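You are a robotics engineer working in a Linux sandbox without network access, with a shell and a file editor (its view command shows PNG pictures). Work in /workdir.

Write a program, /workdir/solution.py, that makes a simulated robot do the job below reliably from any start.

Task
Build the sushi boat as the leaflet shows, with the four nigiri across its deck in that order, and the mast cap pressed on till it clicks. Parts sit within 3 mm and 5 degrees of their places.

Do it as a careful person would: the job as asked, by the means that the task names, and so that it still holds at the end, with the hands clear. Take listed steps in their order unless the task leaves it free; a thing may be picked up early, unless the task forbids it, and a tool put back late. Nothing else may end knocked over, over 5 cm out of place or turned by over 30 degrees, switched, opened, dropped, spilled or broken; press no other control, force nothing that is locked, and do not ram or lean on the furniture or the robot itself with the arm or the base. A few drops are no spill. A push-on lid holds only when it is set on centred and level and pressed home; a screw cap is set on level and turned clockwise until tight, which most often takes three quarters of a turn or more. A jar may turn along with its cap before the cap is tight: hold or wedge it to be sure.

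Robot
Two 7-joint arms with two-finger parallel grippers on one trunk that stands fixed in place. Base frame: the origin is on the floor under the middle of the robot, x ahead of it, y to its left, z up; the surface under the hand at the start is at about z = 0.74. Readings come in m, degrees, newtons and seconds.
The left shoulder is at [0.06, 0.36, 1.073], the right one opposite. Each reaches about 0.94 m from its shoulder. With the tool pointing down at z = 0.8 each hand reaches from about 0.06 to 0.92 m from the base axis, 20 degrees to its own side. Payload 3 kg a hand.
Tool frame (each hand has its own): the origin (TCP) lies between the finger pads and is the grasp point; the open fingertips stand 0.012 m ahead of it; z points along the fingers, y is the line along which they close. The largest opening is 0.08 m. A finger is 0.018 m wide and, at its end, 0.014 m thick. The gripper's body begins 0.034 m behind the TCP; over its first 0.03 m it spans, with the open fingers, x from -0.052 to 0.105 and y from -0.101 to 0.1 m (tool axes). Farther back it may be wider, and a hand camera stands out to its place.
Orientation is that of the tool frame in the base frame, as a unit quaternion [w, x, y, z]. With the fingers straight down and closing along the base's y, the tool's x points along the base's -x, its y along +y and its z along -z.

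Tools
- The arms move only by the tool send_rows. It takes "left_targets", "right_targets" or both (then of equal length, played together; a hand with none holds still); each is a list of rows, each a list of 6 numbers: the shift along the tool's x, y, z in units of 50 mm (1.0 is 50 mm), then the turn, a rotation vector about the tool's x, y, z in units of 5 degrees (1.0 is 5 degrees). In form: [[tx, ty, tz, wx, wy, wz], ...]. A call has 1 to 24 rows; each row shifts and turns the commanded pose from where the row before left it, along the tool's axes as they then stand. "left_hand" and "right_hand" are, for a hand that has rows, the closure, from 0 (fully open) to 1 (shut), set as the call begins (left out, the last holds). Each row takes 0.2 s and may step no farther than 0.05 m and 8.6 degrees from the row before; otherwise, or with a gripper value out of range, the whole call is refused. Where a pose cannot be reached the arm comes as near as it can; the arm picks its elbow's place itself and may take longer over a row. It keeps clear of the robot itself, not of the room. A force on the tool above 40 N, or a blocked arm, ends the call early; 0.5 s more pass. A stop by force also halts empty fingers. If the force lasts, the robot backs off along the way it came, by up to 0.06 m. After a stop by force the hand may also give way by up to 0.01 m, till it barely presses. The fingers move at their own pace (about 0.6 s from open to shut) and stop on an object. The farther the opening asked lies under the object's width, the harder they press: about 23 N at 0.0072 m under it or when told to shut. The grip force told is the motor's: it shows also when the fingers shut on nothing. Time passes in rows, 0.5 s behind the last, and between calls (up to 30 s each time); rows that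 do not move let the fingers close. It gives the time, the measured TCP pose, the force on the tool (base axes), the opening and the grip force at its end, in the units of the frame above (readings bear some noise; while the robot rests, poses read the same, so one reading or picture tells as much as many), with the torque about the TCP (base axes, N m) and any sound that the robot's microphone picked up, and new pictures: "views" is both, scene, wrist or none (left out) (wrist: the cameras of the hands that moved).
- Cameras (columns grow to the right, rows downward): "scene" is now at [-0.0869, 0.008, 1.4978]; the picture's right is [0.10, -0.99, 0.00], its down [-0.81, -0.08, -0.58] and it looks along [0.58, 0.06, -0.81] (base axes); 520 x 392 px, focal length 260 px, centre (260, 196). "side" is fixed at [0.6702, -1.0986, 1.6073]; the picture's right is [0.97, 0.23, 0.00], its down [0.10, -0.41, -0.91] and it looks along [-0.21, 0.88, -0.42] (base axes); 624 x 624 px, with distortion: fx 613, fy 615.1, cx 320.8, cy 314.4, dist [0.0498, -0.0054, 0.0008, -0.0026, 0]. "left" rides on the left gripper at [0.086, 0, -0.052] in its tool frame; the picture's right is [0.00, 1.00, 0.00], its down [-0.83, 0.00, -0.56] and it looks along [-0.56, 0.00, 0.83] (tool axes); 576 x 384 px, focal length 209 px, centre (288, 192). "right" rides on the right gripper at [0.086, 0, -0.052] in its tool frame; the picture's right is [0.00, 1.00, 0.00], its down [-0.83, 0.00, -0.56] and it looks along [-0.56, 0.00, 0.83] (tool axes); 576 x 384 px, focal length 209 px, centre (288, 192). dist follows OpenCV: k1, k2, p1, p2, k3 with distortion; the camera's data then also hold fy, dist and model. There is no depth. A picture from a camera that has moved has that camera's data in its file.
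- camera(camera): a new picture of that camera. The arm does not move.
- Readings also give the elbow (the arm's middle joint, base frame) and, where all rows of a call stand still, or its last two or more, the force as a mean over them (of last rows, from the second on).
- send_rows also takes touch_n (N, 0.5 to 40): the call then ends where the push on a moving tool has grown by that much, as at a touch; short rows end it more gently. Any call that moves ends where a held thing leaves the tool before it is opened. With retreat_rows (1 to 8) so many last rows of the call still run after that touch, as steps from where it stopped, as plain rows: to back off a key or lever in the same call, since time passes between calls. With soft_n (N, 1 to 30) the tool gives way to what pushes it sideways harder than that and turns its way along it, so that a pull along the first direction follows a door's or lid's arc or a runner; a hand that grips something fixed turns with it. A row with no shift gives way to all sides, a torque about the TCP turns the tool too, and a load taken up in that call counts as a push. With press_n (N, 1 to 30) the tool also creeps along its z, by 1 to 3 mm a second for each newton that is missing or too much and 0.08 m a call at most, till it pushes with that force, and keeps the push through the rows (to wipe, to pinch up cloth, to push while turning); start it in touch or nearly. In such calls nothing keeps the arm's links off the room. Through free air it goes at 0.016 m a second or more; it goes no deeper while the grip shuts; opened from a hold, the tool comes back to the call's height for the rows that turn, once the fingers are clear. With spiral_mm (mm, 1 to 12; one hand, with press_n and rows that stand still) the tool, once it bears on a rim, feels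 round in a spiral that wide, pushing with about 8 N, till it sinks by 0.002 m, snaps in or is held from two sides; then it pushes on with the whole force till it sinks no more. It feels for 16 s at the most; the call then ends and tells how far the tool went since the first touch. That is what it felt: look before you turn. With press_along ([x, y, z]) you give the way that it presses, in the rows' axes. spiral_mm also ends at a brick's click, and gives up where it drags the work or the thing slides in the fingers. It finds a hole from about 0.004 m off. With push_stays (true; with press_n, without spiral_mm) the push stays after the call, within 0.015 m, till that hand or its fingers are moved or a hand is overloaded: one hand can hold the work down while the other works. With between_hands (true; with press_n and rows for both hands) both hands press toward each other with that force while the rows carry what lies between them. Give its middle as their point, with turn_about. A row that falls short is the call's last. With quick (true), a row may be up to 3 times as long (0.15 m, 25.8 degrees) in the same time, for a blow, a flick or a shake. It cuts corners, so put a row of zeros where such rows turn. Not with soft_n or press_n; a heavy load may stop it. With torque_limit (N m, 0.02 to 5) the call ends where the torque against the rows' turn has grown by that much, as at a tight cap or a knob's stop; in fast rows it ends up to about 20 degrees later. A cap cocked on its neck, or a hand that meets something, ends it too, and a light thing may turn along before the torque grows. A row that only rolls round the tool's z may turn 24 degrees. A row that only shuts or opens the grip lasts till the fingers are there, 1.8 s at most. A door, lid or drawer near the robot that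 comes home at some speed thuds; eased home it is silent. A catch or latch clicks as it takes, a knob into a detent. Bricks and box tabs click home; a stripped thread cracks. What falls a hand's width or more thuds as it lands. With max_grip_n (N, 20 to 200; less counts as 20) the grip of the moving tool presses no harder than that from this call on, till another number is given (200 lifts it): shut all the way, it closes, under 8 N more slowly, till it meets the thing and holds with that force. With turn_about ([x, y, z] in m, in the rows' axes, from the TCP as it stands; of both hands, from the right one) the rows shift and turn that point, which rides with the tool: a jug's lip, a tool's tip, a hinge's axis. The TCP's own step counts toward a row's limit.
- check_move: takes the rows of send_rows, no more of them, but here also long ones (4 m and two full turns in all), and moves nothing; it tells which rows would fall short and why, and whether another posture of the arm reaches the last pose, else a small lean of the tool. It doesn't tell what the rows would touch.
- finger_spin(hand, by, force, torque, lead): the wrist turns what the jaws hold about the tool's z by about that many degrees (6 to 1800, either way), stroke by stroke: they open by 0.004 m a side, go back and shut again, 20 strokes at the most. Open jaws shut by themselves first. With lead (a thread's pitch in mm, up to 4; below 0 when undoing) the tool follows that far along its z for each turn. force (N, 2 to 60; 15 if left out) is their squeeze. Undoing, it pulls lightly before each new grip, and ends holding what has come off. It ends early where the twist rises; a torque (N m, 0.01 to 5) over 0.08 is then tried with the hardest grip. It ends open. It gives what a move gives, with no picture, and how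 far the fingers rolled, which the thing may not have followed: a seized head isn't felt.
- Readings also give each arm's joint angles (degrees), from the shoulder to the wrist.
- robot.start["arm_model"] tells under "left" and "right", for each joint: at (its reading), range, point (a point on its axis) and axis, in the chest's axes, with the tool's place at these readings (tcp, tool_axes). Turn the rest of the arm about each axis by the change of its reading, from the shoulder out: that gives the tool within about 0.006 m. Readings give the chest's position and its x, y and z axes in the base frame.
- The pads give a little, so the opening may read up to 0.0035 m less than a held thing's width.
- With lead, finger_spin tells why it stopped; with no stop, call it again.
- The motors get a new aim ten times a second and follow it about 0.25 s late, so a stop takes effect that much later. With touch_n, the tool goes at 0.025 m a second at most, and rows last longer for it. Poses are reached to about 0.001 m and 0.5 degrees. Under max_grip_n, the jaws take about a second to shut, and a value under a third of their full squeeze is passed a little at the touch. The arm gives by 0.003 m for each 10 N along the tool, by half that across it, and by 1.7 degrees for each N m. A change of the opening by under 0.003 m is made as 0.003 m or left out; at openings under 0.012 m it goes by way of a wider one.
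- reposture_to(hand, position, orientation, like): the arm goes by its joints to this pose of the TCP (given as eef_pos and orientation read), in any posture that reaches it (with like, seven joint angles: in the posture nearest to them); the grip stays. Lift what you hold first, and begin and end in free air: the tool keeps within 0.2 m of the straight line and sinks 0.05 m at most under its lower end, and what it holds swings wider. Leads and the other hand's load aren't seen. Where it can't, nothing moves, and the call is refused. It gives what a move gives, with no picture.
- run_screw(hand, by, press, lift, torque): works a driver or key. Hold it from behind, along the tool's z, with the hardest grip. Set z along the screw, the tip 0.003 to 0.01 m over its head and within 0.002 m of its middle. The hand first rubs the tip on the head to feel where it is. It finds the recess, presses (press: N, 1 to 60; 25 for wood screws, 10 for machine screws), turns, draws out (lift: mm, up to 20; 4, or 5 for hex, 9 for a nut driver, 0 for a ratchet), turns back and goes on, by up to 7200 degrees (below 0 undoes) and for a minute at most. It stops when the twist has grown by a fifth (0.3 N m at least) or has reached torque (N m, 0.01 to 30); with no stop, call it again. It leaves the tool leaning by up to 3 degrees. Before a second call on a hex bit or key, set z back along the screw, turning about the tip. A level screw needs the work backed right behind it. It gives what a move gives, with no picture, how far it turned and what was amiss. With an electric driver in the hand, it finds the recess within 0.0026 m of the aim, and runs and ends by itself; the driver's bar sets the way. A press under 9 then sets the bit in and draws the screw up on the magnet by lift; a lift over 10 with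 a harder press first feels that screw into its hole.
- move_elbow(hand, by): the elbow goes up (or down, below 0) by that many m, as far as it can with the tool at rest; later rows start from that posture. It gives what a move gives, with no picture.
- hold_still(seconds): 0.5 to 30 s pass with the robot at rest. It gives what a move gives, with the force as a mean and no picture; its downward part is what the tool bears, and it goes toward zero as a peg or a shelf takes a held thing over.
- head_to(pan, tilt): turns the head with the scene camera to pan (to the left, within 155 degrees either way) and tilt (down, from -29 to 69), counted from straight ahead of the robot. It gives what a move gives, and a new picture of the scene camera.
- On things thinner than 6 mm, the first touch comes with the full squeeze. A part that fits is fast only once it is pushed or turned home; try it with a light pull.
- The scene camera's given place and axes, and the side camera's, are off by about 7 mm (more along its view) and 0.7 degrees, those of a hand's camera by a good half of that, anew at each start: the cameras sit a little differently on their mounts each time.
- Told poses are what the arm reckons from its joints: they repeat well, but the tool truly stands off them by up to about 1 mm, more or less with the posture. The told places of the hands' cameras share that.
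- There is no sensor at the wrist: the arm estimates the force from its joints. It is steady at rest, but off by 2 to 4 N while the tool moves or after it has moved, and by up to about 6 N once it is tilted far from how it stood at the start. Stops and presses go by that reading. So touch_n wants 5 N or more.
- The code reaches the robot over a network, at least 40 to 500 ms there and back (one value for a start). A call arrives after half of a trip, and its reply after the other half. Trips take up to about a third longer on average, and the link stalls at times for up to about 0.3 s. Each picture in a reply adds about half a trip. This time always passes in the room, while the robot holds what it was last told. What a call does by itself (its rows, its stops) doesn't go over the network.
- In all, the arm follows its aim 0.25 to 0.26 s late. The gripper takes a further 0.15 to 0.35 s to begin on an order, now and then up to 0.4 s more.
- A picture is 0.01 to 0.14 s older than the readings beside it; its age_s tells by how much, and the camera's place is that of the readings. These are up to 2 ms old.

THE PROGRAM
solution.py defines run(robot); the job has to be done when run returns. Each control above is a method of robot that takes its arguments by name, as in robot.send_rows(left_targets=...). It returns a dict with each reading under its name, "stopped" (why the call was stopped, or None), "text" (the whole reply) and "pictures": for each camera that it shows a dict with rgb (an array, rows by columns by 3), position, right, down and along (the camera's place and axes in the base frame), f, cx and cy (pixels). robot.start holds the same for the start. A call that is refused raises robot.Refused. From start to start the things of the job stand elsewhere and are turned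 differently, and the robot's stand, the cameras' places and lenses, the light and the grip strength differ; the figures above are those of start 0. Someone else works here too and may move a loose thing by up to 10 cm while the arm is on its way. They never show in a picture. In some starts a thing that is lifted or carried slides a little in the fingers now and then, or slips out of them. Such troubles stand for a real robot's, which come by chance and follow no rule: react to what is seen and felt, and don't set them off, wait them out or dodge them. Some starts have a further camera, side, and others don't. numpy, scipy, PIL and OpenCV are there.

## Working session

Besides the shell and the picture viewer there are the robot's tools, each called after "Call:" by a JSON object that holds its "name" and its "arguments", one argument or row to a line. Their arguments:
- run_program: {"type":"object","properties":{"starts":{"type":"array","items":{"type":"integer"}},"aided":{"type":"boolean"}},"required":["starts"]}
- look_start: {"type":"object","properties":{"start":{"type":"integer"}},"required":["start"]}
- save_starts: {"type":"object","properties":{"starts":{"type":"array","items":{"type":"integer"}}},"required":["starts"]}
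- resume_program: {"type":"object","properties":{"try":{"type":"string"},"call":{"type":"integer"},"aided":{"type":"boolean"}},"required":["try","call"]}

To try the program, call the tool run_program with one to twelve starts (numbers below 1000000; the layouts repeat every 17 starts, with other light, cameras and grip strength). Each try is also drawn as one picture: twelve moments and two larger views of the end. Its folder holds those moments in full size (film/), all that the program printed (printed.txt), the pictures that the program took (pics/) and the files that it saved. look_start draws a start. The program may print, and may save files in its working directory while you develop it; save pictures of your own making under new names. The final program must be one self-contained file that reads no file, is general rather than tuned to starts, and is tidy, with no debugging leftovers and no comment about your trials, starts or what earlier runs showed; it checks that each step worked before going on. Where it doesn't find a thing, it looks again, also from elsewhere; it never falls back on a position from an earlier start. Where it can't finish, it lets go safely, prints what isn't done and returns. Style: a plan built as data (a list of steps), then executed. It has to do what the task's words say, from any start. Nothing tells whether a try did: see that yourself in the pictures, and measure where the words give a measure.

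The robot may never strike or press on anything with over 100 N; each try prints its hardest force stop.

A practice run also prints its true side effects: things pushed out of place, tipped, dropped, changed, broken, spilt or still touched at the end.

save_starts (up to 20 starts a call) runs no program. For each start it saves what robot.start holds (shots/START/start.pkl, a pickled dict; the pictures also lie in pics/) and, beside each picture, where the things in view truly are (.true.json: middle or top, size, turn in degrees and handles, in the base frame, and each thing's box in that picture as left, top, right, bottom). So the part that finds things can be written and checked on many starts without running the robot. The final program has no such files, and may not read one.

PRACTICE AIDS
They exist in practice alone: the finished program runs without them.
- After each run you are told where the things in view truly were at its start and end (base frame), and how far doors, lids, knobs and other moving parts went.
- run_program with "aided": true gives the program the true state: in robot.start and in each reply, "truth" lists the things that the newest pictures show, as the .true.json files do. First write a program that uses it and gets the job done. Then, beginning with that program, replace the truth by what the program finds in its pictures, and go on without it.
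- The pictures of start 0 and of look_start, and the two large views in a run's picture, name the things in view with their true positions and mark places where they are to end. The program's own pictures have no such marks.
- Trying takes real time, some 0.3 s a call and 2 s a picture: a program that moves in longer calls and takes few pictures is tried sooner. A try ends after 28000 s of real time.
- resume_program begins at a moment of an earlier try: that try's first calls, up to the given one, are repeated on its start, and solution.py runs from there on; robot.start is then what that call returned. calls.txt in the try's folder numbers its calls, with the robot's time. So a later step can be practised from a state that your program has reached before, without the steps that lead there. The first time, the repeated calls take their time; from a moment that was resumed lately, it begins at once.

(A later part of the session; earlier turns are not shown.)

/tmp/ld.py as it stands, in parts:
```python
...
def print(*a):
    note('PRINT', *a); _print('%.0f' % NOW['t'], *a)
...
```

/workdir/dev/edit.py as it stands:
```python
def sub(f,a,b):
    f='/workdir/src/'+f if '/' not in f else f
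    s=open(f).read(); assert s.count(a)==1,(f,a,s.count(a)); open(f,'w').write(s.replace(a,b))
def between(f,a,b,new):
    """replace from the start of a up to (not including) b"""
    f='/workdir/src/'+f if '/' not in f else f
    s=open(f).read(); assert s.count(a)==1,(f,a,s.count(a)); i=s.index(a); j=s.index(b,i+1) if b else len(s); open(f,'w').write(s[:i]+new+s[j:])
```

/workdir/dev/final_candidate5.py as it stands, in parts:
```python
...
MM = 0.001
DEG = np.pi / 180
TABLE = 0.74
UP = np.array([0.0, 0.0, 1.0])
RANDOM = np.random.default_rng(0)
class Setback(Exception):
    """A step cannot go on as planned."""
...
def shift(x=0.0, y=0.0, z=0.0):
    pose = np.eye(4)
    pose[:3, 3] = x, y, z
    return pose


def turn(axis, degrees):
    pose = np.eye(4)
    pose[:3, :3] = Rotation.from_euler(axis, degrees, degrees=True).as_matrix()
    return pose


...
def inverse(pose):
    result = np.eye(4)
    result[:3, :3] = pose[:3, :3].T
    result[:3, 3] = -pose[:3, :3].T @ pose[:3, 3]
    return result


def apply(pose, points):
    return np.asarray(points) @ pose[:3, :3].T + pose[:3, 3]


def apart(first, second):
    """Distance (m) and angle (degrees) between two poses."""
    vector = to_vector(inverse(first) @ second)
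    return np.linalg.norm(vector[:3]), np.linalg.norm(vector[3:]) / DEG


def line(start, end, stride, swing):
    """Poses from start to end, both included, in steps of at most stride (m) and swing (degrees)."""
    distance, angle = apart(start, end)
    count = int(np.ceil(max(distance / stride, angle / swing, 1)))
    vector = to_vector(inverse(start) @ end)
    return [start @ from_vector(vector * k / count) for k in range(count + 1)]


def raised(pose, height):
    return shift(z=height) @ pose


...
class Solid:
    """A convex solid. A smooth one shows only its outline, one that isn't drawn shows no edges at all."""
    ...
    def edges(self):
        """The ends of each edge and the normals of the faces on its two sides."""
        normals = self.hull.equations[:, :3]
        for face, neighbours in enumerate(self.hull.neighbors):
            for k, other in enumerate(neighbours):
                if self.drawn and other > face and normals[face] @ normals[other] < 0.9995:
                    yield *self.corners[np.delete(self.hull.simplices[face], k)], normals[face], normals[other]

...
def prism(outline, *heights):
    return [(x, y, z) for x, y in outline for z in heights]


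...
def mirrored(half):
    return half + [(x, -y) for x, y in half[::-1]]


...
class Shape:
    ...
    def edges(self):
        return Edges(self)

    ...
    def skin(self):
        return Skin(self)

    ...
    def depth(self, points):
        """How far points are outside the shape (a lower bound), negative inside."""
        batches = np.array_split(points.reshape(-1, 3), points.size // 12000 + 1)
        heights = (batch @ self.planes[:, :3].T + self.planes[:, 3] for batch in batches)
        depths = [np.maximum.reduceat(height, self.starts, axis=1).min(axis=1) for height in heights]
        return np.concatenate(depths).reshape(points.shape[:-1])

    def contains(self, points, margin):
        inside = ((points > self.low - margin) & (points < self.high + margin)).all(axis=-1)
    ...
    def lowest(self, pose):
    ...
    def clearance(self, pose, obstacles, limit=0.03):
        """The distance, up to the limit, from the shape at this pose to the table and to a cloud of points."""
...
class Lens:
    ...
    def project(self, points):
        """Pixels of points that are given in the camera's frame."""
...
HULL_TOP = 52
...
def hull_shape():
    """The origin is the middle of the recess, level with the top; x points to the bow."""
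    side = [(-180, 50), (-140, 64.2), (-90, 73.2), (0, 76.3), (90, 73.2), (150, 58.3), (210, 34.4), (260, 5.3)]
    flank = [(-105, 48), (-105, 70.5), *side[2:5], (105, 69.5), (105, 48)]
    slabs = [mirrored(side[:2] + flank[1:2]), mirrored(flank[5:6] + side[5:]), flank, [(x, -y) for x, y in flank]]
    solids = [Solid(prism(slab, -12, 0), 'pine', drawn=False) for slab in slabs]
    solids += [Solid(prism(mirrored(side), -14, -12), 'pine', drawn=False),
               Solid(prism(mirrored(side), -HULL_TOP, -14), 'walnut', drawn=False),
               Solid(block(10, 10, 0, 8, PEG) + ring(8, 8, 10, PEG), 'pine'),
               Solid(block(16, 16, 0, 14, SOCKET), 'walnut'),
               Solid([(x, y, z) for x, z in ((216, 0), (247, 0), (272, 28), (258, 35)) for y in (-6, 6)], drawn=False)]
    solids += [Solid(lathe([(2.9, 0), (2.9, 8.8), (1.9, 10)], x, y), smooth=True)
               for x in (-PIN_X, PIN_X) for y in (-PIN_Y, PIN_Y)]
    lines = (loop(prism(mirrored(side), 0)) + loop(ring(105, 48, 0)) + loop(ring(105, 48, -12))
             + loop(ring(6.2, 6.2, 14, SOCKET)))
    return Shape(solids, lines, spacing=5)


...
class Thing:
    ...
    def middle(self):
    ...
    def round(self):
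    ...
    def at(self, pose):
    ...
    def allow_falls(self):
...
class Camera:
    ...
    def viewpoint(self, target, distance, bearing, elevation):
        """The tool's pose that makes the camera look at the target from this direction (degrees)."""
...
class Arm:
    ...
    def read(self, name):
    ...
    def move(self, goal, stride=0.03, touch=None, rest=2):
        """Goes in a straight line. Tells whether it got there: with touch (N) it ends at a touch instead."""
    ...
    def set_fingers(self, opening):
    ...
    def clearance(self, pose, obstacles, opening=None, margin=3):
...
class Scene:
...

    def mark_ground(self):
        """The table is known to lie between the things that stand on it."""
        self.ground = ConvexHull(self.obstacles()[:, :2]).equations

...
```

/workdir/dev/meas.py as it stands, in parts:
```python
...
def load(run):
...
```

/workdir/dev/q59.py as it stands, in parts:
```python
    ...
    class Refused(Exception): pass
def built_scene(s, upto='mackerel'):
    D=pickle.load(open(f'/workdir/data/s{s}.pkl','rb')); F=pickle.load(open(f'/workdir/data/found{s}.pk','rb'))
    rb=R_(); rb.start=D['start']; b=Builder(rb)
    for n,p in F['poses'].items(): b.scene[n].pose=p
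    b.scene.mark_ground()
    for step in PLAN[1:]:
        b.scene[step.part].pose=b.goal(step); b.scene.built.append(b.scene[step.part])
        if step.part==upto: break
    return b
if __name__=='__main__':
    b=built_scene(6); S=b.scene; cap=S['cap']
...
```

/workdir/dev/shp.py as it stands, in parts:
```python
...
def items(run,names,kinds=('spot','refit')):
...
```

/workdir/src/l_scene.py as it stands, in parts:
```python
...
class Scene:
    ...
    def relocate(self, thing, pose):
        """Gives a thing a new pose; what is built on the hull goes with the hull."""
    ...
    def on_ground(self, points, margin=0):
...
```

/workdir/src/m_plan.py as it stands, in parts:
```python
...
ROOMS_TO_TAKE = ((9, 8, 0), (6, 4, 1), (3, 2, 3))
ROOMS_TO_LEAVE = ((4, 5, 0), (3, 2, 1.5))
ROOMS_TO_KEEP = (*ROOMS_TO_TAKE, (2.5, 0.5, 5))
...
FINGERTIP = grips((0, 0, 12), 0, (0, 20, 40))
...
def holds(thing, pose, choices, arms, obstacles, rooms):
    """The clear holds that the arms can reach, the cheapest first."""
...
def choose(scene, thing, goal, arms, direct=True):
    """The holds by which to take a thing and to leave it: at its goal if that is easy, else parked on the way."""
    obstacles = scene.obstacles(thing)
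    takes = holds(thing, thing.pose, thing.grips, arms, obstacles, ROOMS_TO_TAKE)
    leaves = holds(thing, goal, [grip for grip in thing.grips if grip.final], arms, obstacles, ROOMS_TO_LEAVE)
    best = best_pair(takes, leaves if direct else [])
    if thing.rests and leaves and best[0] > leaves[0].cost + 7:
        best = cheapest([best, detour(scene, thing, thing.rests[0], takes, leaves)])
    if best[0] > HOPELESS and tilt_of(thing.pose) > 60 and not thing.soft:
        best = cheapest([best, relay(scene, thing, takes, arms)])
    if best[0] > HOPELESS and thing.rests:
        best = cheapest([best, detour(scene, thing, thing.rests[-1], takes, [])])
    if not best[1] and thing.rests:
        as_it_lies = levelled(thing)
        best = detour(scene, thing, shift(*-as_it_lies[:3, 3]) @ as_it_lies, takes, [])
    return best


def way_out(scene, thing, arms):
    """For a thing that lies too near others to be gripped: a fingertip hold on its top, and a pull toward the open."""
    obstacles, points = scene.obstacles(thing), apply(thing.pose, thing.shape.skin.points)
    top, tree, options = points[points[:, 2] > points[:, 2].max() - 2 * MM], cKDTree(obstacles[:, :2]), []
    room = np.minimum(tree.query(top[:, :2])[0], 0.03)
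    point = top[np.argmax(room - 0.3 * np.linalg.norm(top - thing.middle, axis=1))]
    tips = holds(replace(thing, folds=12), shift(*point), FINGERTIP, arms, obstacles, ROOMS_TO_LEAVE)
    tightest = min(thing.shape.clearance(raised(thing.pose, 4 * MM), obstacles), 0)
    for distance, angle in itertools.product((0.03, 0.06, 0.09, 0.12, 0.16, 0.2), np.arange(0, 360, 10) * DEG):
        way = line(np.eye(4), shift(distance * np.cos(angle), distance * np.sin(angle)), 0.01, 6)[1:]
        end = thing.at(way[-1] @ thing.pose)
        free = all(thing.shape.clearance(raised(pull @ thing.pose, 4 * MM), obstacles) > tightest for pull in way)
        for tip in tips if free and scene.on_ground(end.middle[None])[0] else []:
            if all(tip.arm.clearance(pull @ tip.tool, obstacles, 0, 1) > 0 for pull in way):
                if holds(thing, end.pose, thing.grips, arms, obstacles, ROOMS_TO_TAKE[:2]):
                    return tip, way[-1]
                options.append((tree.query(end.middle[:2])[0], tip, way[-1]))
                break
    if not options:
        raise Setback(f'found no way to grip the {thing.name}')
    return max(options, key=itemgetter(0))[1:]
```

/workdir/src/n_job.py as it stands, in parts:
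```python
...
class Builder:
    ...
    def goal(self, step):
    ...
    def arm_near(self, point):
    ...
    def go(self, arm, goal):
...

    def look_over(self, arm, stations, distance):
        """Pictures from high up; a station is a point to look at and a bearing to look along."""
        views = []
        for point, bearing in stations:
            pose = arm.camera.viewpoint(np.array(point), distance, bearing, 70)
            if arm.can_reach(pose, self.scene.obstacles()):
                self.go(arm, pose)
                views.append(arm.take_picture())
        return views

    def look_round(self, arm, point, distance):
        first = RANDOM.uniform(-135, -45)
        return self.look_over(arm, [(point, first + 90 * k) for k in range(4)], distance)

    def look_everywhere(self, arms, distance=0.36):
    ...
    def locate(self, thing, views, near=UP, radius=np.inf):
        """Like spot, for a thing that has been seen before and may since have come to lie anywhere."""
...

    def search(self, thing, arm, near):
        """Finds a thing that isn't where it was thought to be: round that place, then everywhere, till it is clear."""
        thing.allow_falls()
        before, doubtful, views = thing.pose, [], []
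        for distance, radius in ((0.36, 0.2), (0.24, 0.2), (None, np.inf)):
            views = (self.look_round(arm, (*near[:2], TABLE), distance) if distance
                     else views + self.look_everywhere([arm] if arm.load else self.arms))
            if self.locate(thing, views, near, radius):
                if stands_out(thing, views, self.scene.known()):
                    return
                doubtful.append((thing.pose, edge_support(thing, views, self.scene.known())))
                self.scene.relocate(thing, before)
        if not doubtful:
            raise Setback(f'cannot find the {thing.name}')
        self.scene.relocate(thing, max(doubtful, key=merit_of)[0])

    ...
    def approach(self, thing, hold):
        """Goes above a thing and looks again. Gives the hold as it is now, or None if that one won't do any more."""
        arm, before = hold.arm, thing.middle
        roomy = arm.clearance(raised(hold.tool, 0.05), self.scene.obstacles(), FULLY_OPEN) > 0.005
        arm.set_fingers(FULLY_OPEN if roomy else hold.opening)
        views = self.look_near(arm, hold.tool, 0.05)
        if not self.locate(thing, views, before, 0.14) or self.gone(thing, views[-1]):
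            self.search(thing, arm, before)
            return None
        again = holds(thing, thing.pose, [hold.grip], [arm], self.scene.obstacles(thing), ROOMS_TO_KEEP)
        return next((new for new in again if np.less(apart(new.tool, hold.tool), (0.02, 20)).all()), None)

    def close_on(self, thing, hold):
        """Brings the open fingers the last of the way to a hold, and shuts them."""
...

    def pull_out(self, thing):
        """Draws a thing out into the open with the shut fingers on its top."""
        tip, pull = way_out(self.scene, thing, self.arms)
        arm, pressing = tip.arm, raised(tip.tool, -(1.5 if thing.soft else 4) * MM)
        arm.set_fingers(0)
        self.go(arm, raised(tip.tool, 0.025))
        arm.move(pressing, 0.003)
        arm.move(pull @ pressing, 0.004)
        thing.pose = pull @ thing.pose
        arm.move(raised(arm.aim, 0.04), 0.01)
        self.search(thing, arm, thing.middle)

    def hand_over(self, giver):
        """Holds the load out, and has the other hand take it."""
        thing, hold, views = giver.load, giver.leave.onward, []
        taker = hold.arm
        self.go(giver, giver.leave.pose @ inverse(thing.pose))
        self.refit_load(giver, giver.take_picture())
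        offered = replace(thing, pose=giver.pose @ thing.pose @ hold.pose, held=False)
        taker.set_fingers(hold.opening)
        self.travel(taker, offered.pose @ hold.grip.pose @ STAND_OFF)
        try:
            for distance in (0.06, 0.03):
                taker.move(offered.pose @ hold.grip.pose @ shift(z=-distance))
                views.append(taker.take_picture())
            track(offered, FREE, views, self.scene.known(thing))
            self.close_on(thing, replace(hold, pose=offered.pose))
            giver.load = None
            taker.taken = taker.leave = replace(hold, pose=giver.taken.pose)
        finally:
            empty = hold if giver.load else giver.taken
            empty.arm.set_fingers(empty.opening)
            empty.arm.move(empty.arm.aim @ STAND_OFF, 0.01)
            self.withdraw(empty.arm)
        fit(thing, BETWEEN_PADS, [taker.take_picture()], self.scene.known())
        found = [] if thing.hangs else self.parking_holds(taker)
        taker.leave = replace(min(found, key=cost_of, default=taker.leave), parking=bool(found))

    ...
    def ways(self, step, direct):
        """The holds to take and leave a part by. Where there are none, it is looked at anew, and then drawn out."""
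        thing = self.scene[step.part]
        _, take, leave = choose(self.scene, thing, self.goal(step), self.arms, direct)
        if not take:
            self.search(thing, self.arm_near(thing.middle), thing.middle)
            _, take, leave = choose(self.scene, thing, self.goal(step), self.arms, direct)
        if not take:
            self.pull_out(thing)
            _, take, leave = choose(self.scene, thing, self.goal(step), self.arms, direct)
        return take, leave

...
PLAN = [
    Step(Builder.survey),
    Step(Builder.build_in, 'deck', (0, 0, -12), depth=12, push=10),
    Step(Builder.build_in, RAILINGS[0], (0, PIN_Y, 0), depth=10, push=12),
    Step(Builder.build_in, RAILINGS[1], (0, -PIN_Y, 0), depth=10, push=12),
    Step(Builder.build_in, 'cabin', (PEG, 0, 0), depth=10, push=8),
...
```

View /workdir/v/tile.png

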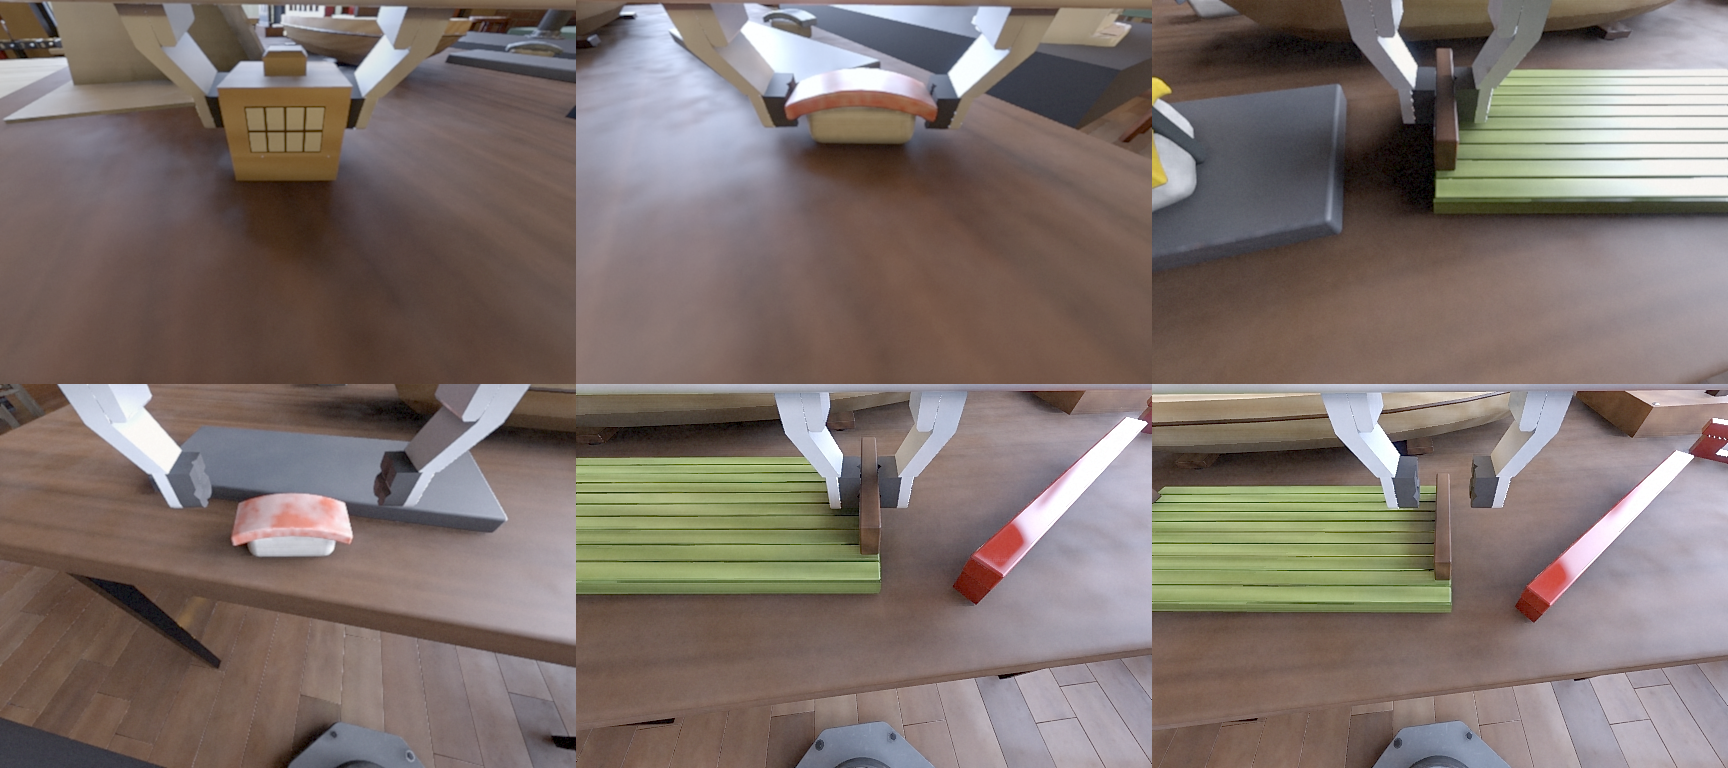

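```bash
cd /workdir && export OMP_NUM_THREADS=1 OPENBLAS_NUM_THREADS=1 && cat > dev/q62.py <<'EOF'
exec(open('/workdir/dev/lib.py').read())
L=pickle.load(open('/tmp/low.pk','rb')); ims=[]
side = [(-180, 50), (-140, 64.2), (-90, 73.2), (0, 76.3), (90, 73.2), (150, 58.3), (210, 34.4), (260, 5.3)]
lens=Lens(dict(f=208.9,cx=288,cy=192,rgb=np.zeros((384,576,3))))
for k,box in ((0,(230,0,520,70)),(2,(40,0,576,70)),(5,(0,0,400,90))):
    rgb,P,H,f=L[k]; sc=1600/(box[2]-box[0])
    im=np.ascontiguousarray((255*(rgb[::-1,::-1,::-1]/255.)**0.55).astype('u1'))[box[1]:box[3],box[0]:box[2]]
    im=cv2.resize(im,(1600,int(round((box[3]-box[1])*sc))),interpolation=cv2.INTER_CUBIC)
    def line_(pts,col):
        q=apply(inverse(P)@H,np.array(pts)*MM); px=lens.project(q); px=(np.array([575,383])-px-box[:2]+0.5)*sc-0.5
        cv2.polylines(im,[np.round(px).astype(np.int32)],True,col,1,cv2.LINE_AA)
    line_(prism(mirrored(side),0),(0,255,0))
    line_(prism(mirrored(side),-52),(0,0,255))
    line_([(x*0.8,y*0.6,-44) for x,y in mirrored(side)],(255,255,0))
    line_([(x*0.92,y*0.85,-30) for x,y in mirrored(side)],(255,0,255))
    ims.append(im); print(apply(inverse(H),P[:3,3])/MM)
cv2.imwrite('/workdir/v/tile.png',np.vstack(ims))
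EOF
python dev/q62.py; cat dev/res.py | head -50
```

```text
[-385.86  199.57    4.37]
[ -77.37 -237.62   21.6 ]
[ 107.17 -264.28   48.42]


# ---- resume with a recorded scene (development only)
def resumed(path, rec, first, last, built):
    R = pickle.load(open(path, 'rb')); global _run
    def go(robot):
        st = dict(R['start']); st.update({k: v for k, v in robot.start.items() if k != 'pictures'}); st['pictures'] = {}
        for h, (nom, m) in R['cams'].items():
            P = shift(*st[h + '_eef_pos']); P[:3, :3] = Rotation.from_quat(np.roll(st[h + '_orientation'], -1)).as_matrix(); P = P @ nom
            st['pictures'][h] = dict(f=208.9, cx=288, cy=192, rgb=np.zeros((384, 576, 3), 'u1'), position=P[:3, 3], right=P[:3, 0], down=P[:3, 1], along=P[:3, 2])
        robot.start = st; b = Builder(robot)
        for a in b.arms:
            a.camera.mount = R['cams'][a.side][1]; a.reading = {k: v for k, v in st.items() if k != 'pictures'}
        for n, (p, held) in R['rec'][rec]['state'].items():
            b.scene[n].pose = p
        b.scene['hull'].sharpness = Thing.sharpness; b.scene.mark_ground(); b.scene.built = [b.scene[n] for n in built]
        HOOK(b)
        for step in PLAN[first:last]:
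            step.action(b, step)
        b.let_go()
    _run = go
HOOK = lambda b: None
```

View /workdir/v/tile.png

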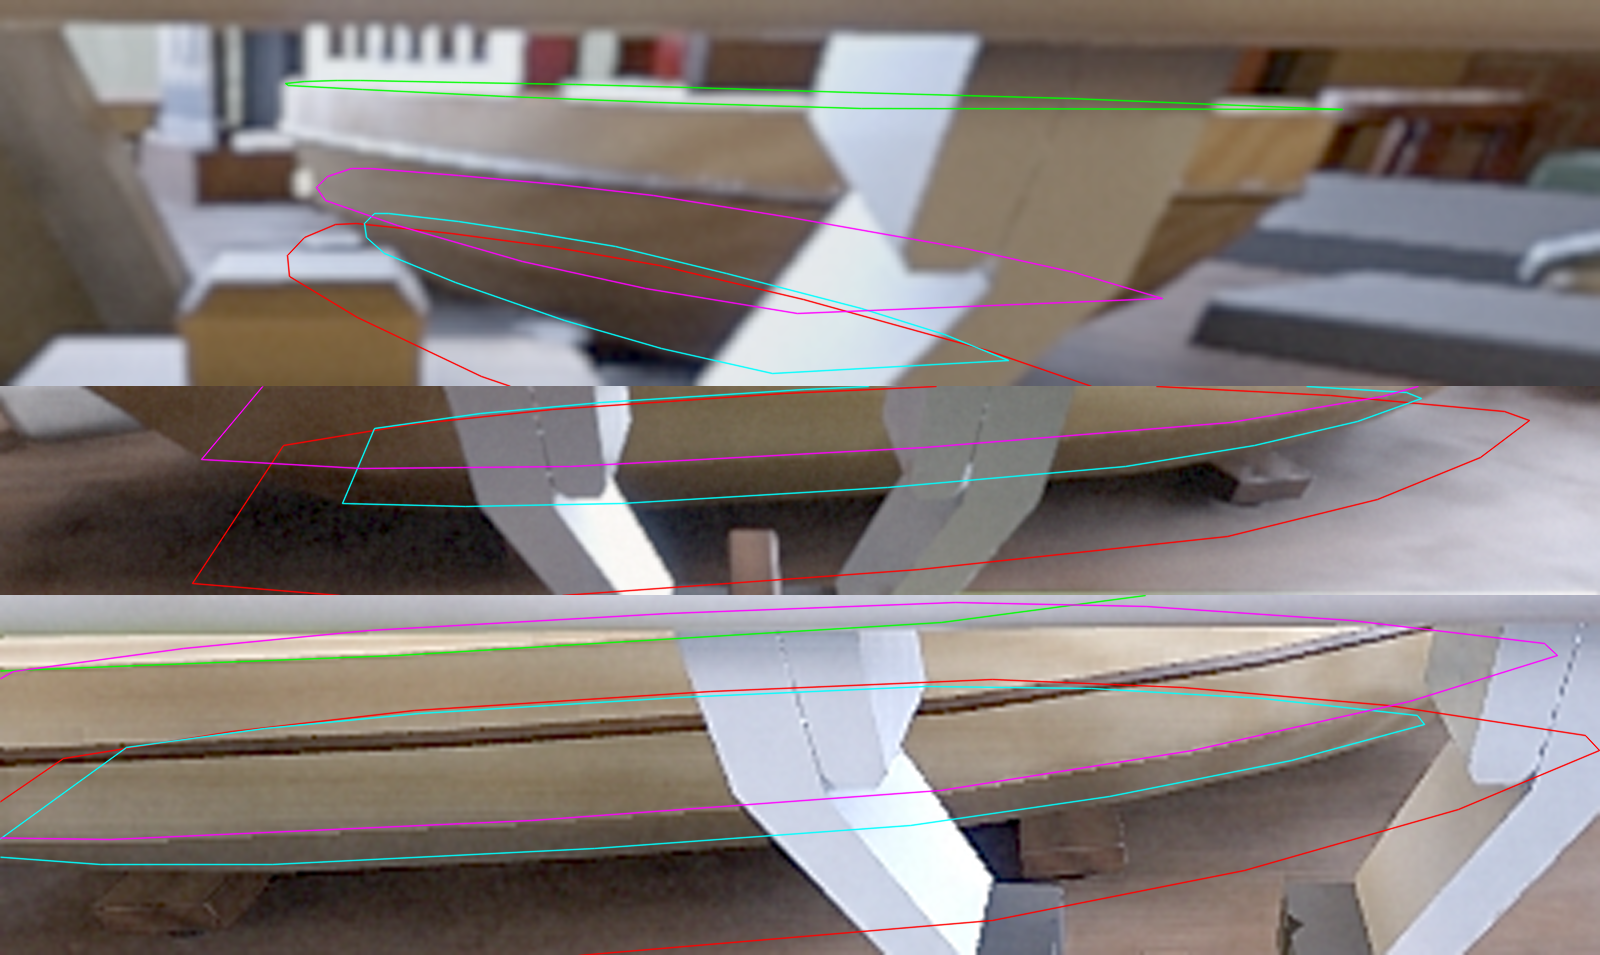

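```bash
cd /workdir && export OMP_NUM_THREADS=1 OPENBLAS_NUM_THREADS=1 && python - <<'EOF'
exec(open('dev/edit.py').read())
sub('e_parts.py', """    solids = [Solid(prism(slab, -12, 0), 'pine', drawn=False) for slab in slabs]
    solids += [Solid(prism(mirrored(side), -14, -12), 'pine', drawn=False),
               Solid(prism(mirrored(side), -HULL_TOP, -14), 'walnut', drawn=False),
""", """    chines = ((1, 1, -14), (0.92, 0.85, -30), (0.8, 0.6, -44), (0.5, 0.6, -HULL_TOP))
    belly = [(long * x, wide * y, z) for long, wide, z in chines for x, y in mirrored(side)]
    solids = [Solid(prism(slab, -12, 0), 'pine', drawn=False) for slab in slabs]
    solids += [Solid(prism(mirrored(side), -14, -12), 'pine', drawn=False), Solid(belly, 'walnut', drawn=False),
""")
sub('l_scene.py', """    def mark_ground(self):
""", """    def tucked(self, thing):
        \"\"\"Whether a thing on the table reaches in under the hull's side, so that it can't be lifted.\"\"\"
        points = apply(inverse(self['hull'].pose) @ thing.pose, thing.shape.skin.points)
        below = points[points[:, 2] < -0.022] * [1, 1, 0] - 0.015 * UP
        return (self['hull'].shape.depth(below + 0.002 * UP) < 0).sum() > 0.03 * len(points)

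    def mark_ground(self):
""")
EOF
cat > dev/q63.py <<'EOF'
exec(open('/workdir/dev/lib.py').read())
h=hull_shape(); print(len(h.planes),len(h.skin.points),h.middle,h.radius,len(h.edges.points),len(h.probes))
EOF
python dev/q63.py; git -C /workdir status 2>/dev/null | head -1; python - <<'EOF'
src=open('/workdir/dev/final_candidate5.py').read(); exec(src)
h=hull_shape(); print(len(h.planes),len(h.skin.points),h.middle,h.radius,len(h.edges.points),len(h.probes))
EOF
cat src/g_fit.py
```

```text
288 8039 [ 0.05  0.   -0.01] 0.23162091874440013 1572 240
230 8320 [ 0.046   0.     -0.0085] 0.23551698452553269 1572 240


# ---------------------------------------------------------------- fitting poses
# The rows of a slack are the ways in which a pose may be off: mm along, then degrees about, the axes of its frame.

FIT_UNITS = np.repeat([MM, DEG], 3)
FREE = np.diag([5, 5, 4, 8, 8, 8])
LEVEL = np.diag([8, 8, 0.5, 0.2, 0.2, 8])
FLAT = np.diag([8, 8, 0.002, 0.002, 0.002, 8])
UPRIGHT = np.diag([2, 2, 0.3, 0.02, 0.02, 3])
SEATED = np.diag([2, 2, 2, 1, 1, 3])
IN_SOCKET = np.diag([1, 1, 0.4, 0.3, 0.3, 0.5])
JUST_GRIPPED = np.diag([0.1, 0.5, 0.03, 0.03, 0.03, 0.1])
STEADY = np.diag([0.2] * 6)
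BETWEEN_PADS = np.diag([4, 0.2, 4, 0.3, 5, 0.3])
HANGING = np.diag([0.05, 0.05, 0.3, 0.1, 3, 0.1])
ROLLING = np.diag([0.3, 0.3, 0.3, 0.03, 0.03, 4])
MOUNT_SLACK = np.diag([3, 3, 7, 0.3, 0.3, 0.3])
PINCHED = np.array([(x, 0, z) for x in range(-9, 10, 3) for z in (-6, 0, 6, 12)]) * MM  # points between the pads


def stiffness_of(*slacks):
    return block_diag(*(np.linalg.inv(slack.T @ slack) for slack in slacks))


def nudged(thing, step):
    """The thing's pose after a shift and a turn about its pivot."""
    return shift(*thing.pivot) @ from_vector(step * FIT_UNITS) @ shift(*-thing.pivot) @ thing.pose


class Trace:
    """Edge points of a thing in a picture, and how fast they move across their edges with its pose or the camera's."""

    def __init__(self, thing, view, index):
        frame, edges = view.frame(thing), thing.shape.edges
        pose = frame @ thing.pose
        points = apply(pose, edges.points[index])
        self.image, self.numbers = view.image, edges.numbers[index]
        self.span = 3 * MM * view.lens.focal / np.median(points[:, 2])
        self.pixels, self.normals = edge_normals(points, edges.tangents[index] @ pose[:3, :3].T, view.lens)
        slopes = pixel_slopes(points, self.normals, view.lens)
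        twists = np.cross(points - apply(frame, thing.pivot), slopes)
        self.by_thing = np.c_[slopes @ frame[:3, :3], twists @ frame[:3, :3]] * FIT_UNITS
        self.by_camera = -np.c_[slopes, np.cross(points, slopes)] * FIT_UNITS

    def contrasts(self, reach):
        return contrasts(self.image, self.pixels, self.normals, reach, self.span)

    def match(self, reach):
        """Offsets to the edges in the picture, and how far each can be trusted."""
        offsets, contrast = likeliest_edges(self.contrasts(reach + 0.5), reach)
        weights = np.minimum(1, contrast / max(0.12, 0.05 * reach)) ** 2 / (1 + (offsets / (0.3 * reach)) ** 2) ** 2
        return offsets, weights * np.where(crowded(self.pixels, self.normals, self.numbers), 0.1, 1)


def traces(thing, views, scene):
    shown = [(view, view.edges_of(thing, scene)) for view in views]
    return [Trace(thing, view, index) for view, index in shown if len(index) > 3]


def scan(thing, slack, views, scene, reach=24):
    """Moves a thing to where, within its slack, its edges meet the most contrast."""
    found, random = traces(thing, views, scene), np.random.default_rng(0)
    if not found:
        return
    keep = random.permutation(sum(len(trace.pixels) for trace in found))[:800]
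    slopes = np.vstack([trace.by_thing for trace in found])[keep]
    profiles = np.vstack([trace.contrasts(reach) for trace in found])[keep]
    profiles = profiles / (profiles + 0.15)
    profiles[:, [0, -1]] = profiles.mean()
    steps, stiffness = np.zeros((1, 6)), stiffness_of(slack)
    for scale, blur in ((1, 3), (0.5, 2.5), (0.3, 2), (0.2, 1.5), (0.1, 1), (0.05, 1)):
        steps = np.vstack([steps, random.choice(steps, 1200) + random.normal(size=(1200, len(slack))) @ slack * scale])
        places = np.clip(np.rint(2 * (steps @ slopes.T + reach)), 0, 4 * reach).astype(int)
        scores = gaussian_filter1d(profiles, blur, axis=1)[np.arange(len(keep)), places].mean(axis=1)
        steps = steps[np.argsort(0.002 * (steps @ stiffness * steps).sum(axis=1) - scores)[:20]]
    thing.pose = nudged(thing, steps[0])


def adjust(slacks, views, scene, reaches=(3, 3, 2, 2, 1.5, 1.5), cameras=()):
    """Moves things, each with its slack, and cameras on their mounts, till the edges fall on those in the pictures."""
    movers = [*slacks, *cameras]
    stiffness = stiffness_of(*slacks.values(), *[MOUNT_SLACK] * len(cameras))
    moved = np.zeros((len(movers), 6))
    for number, reach in enumerate(reaches):
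        if number % 4 == 0:
            shown = {(thing, view): view.edges_of(thing, scene) for thing in slacks for view in views}
        matrix, pull = stiffness.copy(), -stiffness @ moved.ravel()
        for (thing, view), index in shown.items():
            if len(index) > 3:
                trace = Trace(thing, view, index)
                offsets, weights = trace.match(reach)
                slopes = np.zeros((len(index), len(movers), 6))
                slopes[:, movers.index(thing)] = trace.by_thing
                if view.camera in cameras:
                    slopes[:, movers.index(view.camera)] = trace.by_camera
                slopes = slopes.reshape(len(index), -1)
                matrix += slopes.T @ (slopes * weights[:, None])
                pull += slopes.T @ (weights * offsets)
        steps = np.linalg.solve(matrix, pull).reshape(-1, 6)
        moved += steps
        for mover, step in zip(movers, steps):
            if mover in slacks:
                mover.pose = nudged(mover, step)
            else:
                mover.mount = mover.mount @ from_vector(step * FIT_UNITS)


def edge_support(thing, views, scene):
    """The share of the thing's edges in view that the pictures show. Out of the hand, its ends count like its sides."""
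    found = traces(thing, views, scene)
    if not found:
        return 0
    across = unit(np.vstack([trace.by_thing[:, :3] for trace in found]))
    rarity = (across @ np.linalg.inv(across.T @ across / len(across) + 0.02 * np.eye(3)) * across).sum(axis=1)
    hits = np.concatenate([trace.match(3)[1] > 0.08 for trace in found])
    return np.average(hits, weights=None if thing.held else rarity)


def fit(thing, slack, views, scene):
    """Fits a thing to the edges in the pictures and gives the support that it finds there."""
    scan(thing, slack, views, scene)
    adjust({thing: slack}, views, scene)
    return edge_support(thing, views, scene)


def track(thing, slack, views, scene):
    """Like fit, but keeps to the edges nearest to the thing's pose unless others bear it out clearly better."""
    near, far = thing.at(thing.pose), thing.at(thing.pose)
    adjust({near: slack}, views, scene)
    supports = edge_support(near, views, scene), fit(far, slack, views, scene)
    support, thing.pose = (supports[1], far.pose) if supports[1] > supports[0] + 0.1 else (supports[0], near.pose)
    return support


def pose_in_hand(thing, view, scene, downs):
    """Where a held thing is now: as before, or clearly slid or swung between the pads; None if it is neither."""
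    steady = thing.at(thing.pose)
    adjust({steady: STEADY}, [view], scene)
    support, in_view = edge_support(steady, [view], scene), len(view.edges_of(steady, scene)) + 1
    absent = in_view > 15 and support < 0.3 * thing.sharpness
    best = max(support / 0.65, 0.55), None if absent else thing.pose
    swinging = np.diag([0, 0, 0, 0.5, 8 if thing.soft else 0.3, 0])
    sliding = np.vstack([STEADY, np.pad(3 * downs, ((0, 0), (0, 3))), swinging])
    starts = [(shift(*down * slide * MM) @ turn('y', swing), sliding, 1)
              for down, slide, swing in itertools.product(downs, (0, 5, 10), (0, -20, 20) if thing.soft else (0,))]
    starts += [(shift(x * MM) @ turn('y', swing), BETWEEN_PADS, 0.85)
               for x, swing in ((-4, 0), (4, 0), (0, -10), (0, 10))]
    for start, slack, trust in starts if best[0] < 1 else []:
        trial = thing.at(start @ thing.pose)
        support = trust * fit(trial, slack, [view], scene) * min(1, len(view.edges_of(trial, scene)) / in_view)
        if thing.shape.contains(apply(inverse(trial.pose), PINCHED), 2 * MM).any():
            best = max(best, (support, trial.pose), key=itemgetter(0))
    return best[1]
```

```bash
cd /workdir && export OMP_NUM_THREADS=1 OPENBLAS_NUM_THREADS=1 && python - <<'EOF'
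exec(open('dev/edit.py').read())
sub('l_scene.py', """        below = points[points[:, 2] < -0.022] * [1, 1, 0] - 0.015 * UP
        return (self['hull'].shape.depth(below + 0.002 * UP) < 0).sum() > 0.03 * len(points)
""", """        return self['hull'].shape.contains(points[points[:, 2] < -0.025] * [1, 1, 0] - 0.02 * UP, 0).any()
""")
sub('m_plan.py', """    takes = holds(thing, thing.pose, thing.grips, arms, obstacles, ROOMS_TO_TAKE)
    leaves =""", """    takes = [] if scene.tucked(thing) else holds(thing, thing.pose, thing.grips, arms, obstacles, ROOMS_TO_TAKE)
    leaves =""")
between('m_plan.py', "def way_out(scene, thing, arms):", None, '''def fingertip_holds(thing, point, arms, obstacles):
    return holds(replace(thing, folds=24), shift(*point), FINGERTIP, arms, obstacles, ROOMS_TO_LEAVE)


def way_out(scene, thing, arms):
    """For a thing that lies too near others to be gripped: it, a fingertip hold on its top and a pull to the open."""
    obstacles, points = scene.obstacles(thing), apply(thing.pose, thing.shape.skin.points)
    top, tree, options = points[points[:, 2] > points[:, 2].max() - 2 * MM], cKDTree(obstacles[:, :2]), []
    room = np.minimum(tree.query(top[:, :2])[0], 0.03)
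    point = top[np.argmax(room - 0.3 * np.linalg.norm(top - thing.middle, axis=1))]
    tips = fingertip_holds(thing, point, arms, obstacles)
    tightest = min(thing.shape.clearance(raised(thing.pose, 4 * MM), obstacles), 0)
    for distance, angle in itertools.product((0.03, 0.06, 0.09, 0.12, 0.16, 0.2), np.arange(0, 360, 10) * DEG):
        way = line(np.eye(4), shift(distance * np.cos(angle), distance * np.sin(angle)), 0.01, 6)[1:]
        end = thing.at(way[-1] @ thing.pose)
        free = all(thing.shape.clearance(raised(pull @ thing.pose, 4 * MM), obstacles) > tightest for pull in way)
        for tip in tips if free and scene.on_ground(end.middle[None])[0] and not scene.tucked(end) else []:
            if all(tip.arm.clearance(pull @ tip.tool, obstacles, 0, 1) > 0 for pull in way):
                if holds(thing, end.pose, thing.grips, arms, obstacles, ROOMS_TO_TAKE[:2]):
                    return thing, tip, way[-1]
                options.append((tree.query(end.middle[:2])[0], thing, tip, way[-1]))
                break
    return max(options, key=itemgetter(0))[1:] if options else None


def way_past(scene, thing, arms):
    """For a thing that the hull is in the way of: the hull, a fingertip hold beside it and a push away from there."""
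    hull, skin = scene['hull'], scene['hull'].shape.skin
    rim = (np.abs(skin.points[:, 2] + 5 * MM) < 3 * MM) & (np.abs(skin.normals[:, 2]) < 0.1)
    points, normals = apply(hull.pose, skin.points[rim]), skin.normals[rim] @ hull.pose[:3, :3].T
    distances = np.linalg.norm((points - thing.middle)[:, :2], axis=1)
    others = scene.obstacles(hull, *scene.built)
    for k in np.argsort(distances)[:np.sum(distances < 0.08):5]:
        touch, push = (shift(*-way * MM * normals[k]) for way in (16, 46))
        if hull.shape.clearance(raised(inverse(touch) @ push @ hull.pose, 4 * MM), others) > 0:
            for tip in fingertip_holds(thing, points[k] + 25 * MM * normals[k], arms, scene.obstacles()):
                ends = ((touch, scene.obstacles(hull)), (push, others))
                if all(tip.arm.clearance(end @ tip.tool, obstacles, 0, 1) > 4 * MM for end, obstacles in ends):
                    return hull, tip, push
    return None
''')
between('n_job.py', "    def pull_out(self, thing):", "    def hand_over(self, giver):", '''    def make_room(self, thing):
        """With the shut fingers, draws a thing out into the open by its top, or else pushes the hull away from it."""
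        thing.misses['room'] += 1
        means = (way_out, way_past) if thing.misses['room'] % 3 else (way_past, way_out)
        moved, tip, pull = next(filter(None, (way(self.scene, thing, self.arms) for way in means)), [None] * 3)
        if not moved:
            raise Setback(f'found no way to grip the {thing.name}')
        arm, pressing = tip.arm, raised(tip.tool, -(1.5 if thing.soft else 4) * MM)
        arm.set_fingers(0)
        self.go(arm, raised(tip.tool, 0.025))
        arm.move(pressing, 0.003)
        arm.move(pull @ pressing, 0.004)
        self.scene.relocate(moved, pull @ moved.pose)
        arm.move(raised(arm.aim, 0.04), 0.01)
        self.search(moved, arm, moved.middle)

''')
sub('n_job.py', """    def look_over(self, arm, stations, distance):
        \"\"\"Pictures from high up; a station is a point to look at and a bearing to look along.\"\"\"
        views = []
        for point, bearing in stations:
            pose = arm.camera.viewpoint(np.array(point), distance, bearing, 70)
""", """    def look_over(self, arm, stations, distance, elevation=70):
        \"\"\"Pictures from above; a station is a point to look at and a bearing to look along.\"\"\"
        views = []
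        for point, bearing in stations:
            pose = arm.camera.viewpoint(np.array(point), distance, bearing, elevation)
""")
sub('n_job.py', """    def look_round(self, arm, point, distance):
        first = RANDOM.uniform(-135, -45)
        return self.look_over(arm, [(point, first + 90 * k) for k in range(4)], distance)
""", """    def look_round(self, arm, point, distance, elevation=70):
        first = RANDOM.uniform(-135, -45)
        return self.look_over(arm, [(point, first + 90 * k) for k in range(4)], distance, elevation)

    def look_closely(self, arm, point):
        \"\"\"Pictures from all round, some of them from low enough to see in under the hull's side.\"\"\"
        return self.look_round(arm, point, 0.21) + self.look_round(arm, point, 0.24, 50)
""")
between('n_job.py', "    def search(self, thing, arm, near):", "            if self.locate(thing, views, near, radius):", '''    def search(self, thing, arm, near, closely=False):
        """Finds a thing that isn't where it was thought to be: round that place, then everywhere, till it is clear."""
        thing.allow_falls()
        before, doubtful, views, point = thing.pose, [], [], (*near[:2], TABLE)
        looks = ((0.2, lambda: self.look_round(arm, point, 0.36)), (0.2, lambda: self.look_closely(arm, point)),
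                 (np.inf, lambda: views + self.look_everywhere([arm] if arm.load else self.arms)))
        for radius, look in looks[closely:]:
            views = look()
''')
sub('n_job.py', """        again = holds(thing, thing.pose, [hold.grip], [arm], self.scene.obstacles(thing), ROOMS_TO_KEEP)
        return next((new for new in again if np.less(apart(new.tool, hold.tool), (0.02, 20)).all()), None)
""", """        again = holds(thing, thing.pose, [hold.grip], [arm], self.scene.obstacles(thing), ROOMS_TO_KEEP)
        alike = (new for new in again if np.less(apart(new.tool, hold.tool), (0.02, 20)).all())
        return None if self.scene.tucked(thing) else next(alike, None)
""")
sub('n_job.py', """Where there are none, it is looked at anew, and then drawn out.\"\"\"""", """If there are none, it is looked at anew, and then given room.\"\"\"""")
sub('n_job.py', """            self.search(thing, self.arm_near(thing.middle), thing.middle)
            _, take, leave = choose(self.scene, thing, self.goal(step), self.arms, direct)
        if not take:
            self.pull_out(thing)
""", """            self.search(thing, self.arm_near(thing.middle), thing.middle, closely=True)
            _, take, leave = choose(self.scene, thing, self.goal(step), self.arms, direct)
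        if not take:
            self.make_room(thing)
""")
EOF
sed -i 's/pull_out/make_room/g' dev/log.py dev/paper.py
cat > dev/q64.py <<'EOF'
"""a cap dropped near the hull: which way does the planner find?"""
exec(open('/workdir/dev/q59.py').read().split("if __name__")[0])
name=sys.argv[1]; R=np.random.default_rng(int(sys.argv[2])); tally=Counter()
side = np.array([(-180, 50), (-140, 64.2), (-90, 73.2), (0, 76.3), (90, 73.2), (150, 58.3), (210, 34.4), (260, 5.3)])
for s in map(int,sys.argv[3:]):
    b=built_scene(s,'mackerel' if name=='cap' and s%2 else 'sail' if name=='cap' else PLAN[[p.part for p in PLAN].index(name)-1].part); S=b.scene; t=S[name]; t.allow_falls(); H=S['hull'].pose
    step=next(p for p in PLAN if p.part==name)
    print('L%d'%s,'tucked at start:',[n for n,x in S.things.items() if n!='hull' and S.tucked(x)],end=' ')
    for k in range(5):
        for _ in range(500):
            x=R.uniform(-170,250); sg=R.choice([-1,1]); y=sg*(np.interp(x,*side.T)+R.uniform(-12,25))
            p=turn('z',R.uniform(0,360))@t.rests[R.integers(len(t.rests)) if name!='cap' else 0]; p=shift(*(apply(H,np.array([x,y,0])*MM)-apply(p,t.shape.middle)))@p; p=raised(p,TABLE-t.shape.lowest(p))
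            if t.shape.clearance(raised(p,0.002),S.obstacles(t))>0 and not S['hull'].shape.contains(apply(inverse(H)@p,t.shape.corners),0).any(): break
        t.pose=p; t0=time.time()
        r='take' if choose(S,t,b.goal(step),b.arms)[1] else 'pull' if way_out(S,t,b.arms) else 'push' if way_past(S,t,b.arms) else 'NONE'
        tally[r]+=1; print('| %s x%.0f %s%+.0f %.0fs'%(r,x,'far' if t.middle[0]>H[0,3] else 'near',abs(y)-np.interp(x,*side.T),time.time()-t0),end=' ',flush=True)
    print()
print(tally)
EOF
(timeout 560 python dev/q64.py cap 1 0 1 2 3 4 5 6 7 8 > /tmp/a.txt 2>&1 & timeout 560 python dev/q64.py cap 2 9 10 11 12 13 14 15 16 > /tmp/b.txt 2>&1; wait); cat /tmp/a.txt /tmp/b.txt
```

```text
L0 tucked at start: [] | push x-39 far+4 8s | push x56 far+0 11s | push x-85 near-2 14s | take x-52 near+24 10s | push x134 near+8 12s 
L1 tucked at start: [] | push x-103 near+7 11s | pull x92 far+17 10s | pull x215 near+8 7s | pull x-144 near+12 23s | take x79 far+19 10s 
L2 tucked at start: [] | pull x45 near+16 25s | pull x174 near+17 17s | push x167 far-5 7s | pull x189 far+20 107s | push x132 near-2 8s 
L3 tucked at start: [] | take x99 far+18 9s | take x-107 near+21 9s | pull x216 far+21 7s | take x-67 far+16 11s | take x179 near+19 7s 
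L4 tucked at start: [] | push x-12 near-0 8s | pull x-10 near+12 22s | pull x194 far+11 87s | push x-68 far-2 10s | take x-62 far+14 10s 
L5 tucked at start: [] | push x-12 far+4 8s | take x21 near+19 12s | push x-17 far+5 22s | push x-124 near-1 5s | push x-39 near+9 22s 
L6 tucked at start: [] | take x155 near+16 9s | push x215 far+14 11s L9 tucked at start: [] | pull x-60 near+18 34s | take x82 near+15 9s | take x-147 far+12 11s | push x-107 near+4 5s | take x8 near+24 8s 
L10 tucked at start: [] | push x-6 far-5 7s | pull x45 far+17 15s | push x218 far+5 7s | push x-125 near-5 7s | take x116 near+19 10s 
L11 tucked at start: [] | pull x1 far+10 51s | pull x14 far+21 22s | pull x178 near+14 60s | push x50 near-4 13s | push x-154 far+5 5s 
L12 tucked at start: [] | push x181 far+2 7s | push x79 near+3 10s | push x-98 far-5 7s | pull x-123 near+19 33s | push x19 near+6 8s 
L13 tucked at start: [] | take x42 near+16 8s | push x89 far+7 6s | push x-75 near+9 14s | pull x-46 far+22 137s | push x-16 near+7 6s 
L14 tucked at start: [] | push x-108 far+4 7s | push x88 near-1 9s | push x154 near-10 7s | pull x22 near+21 26s 
```

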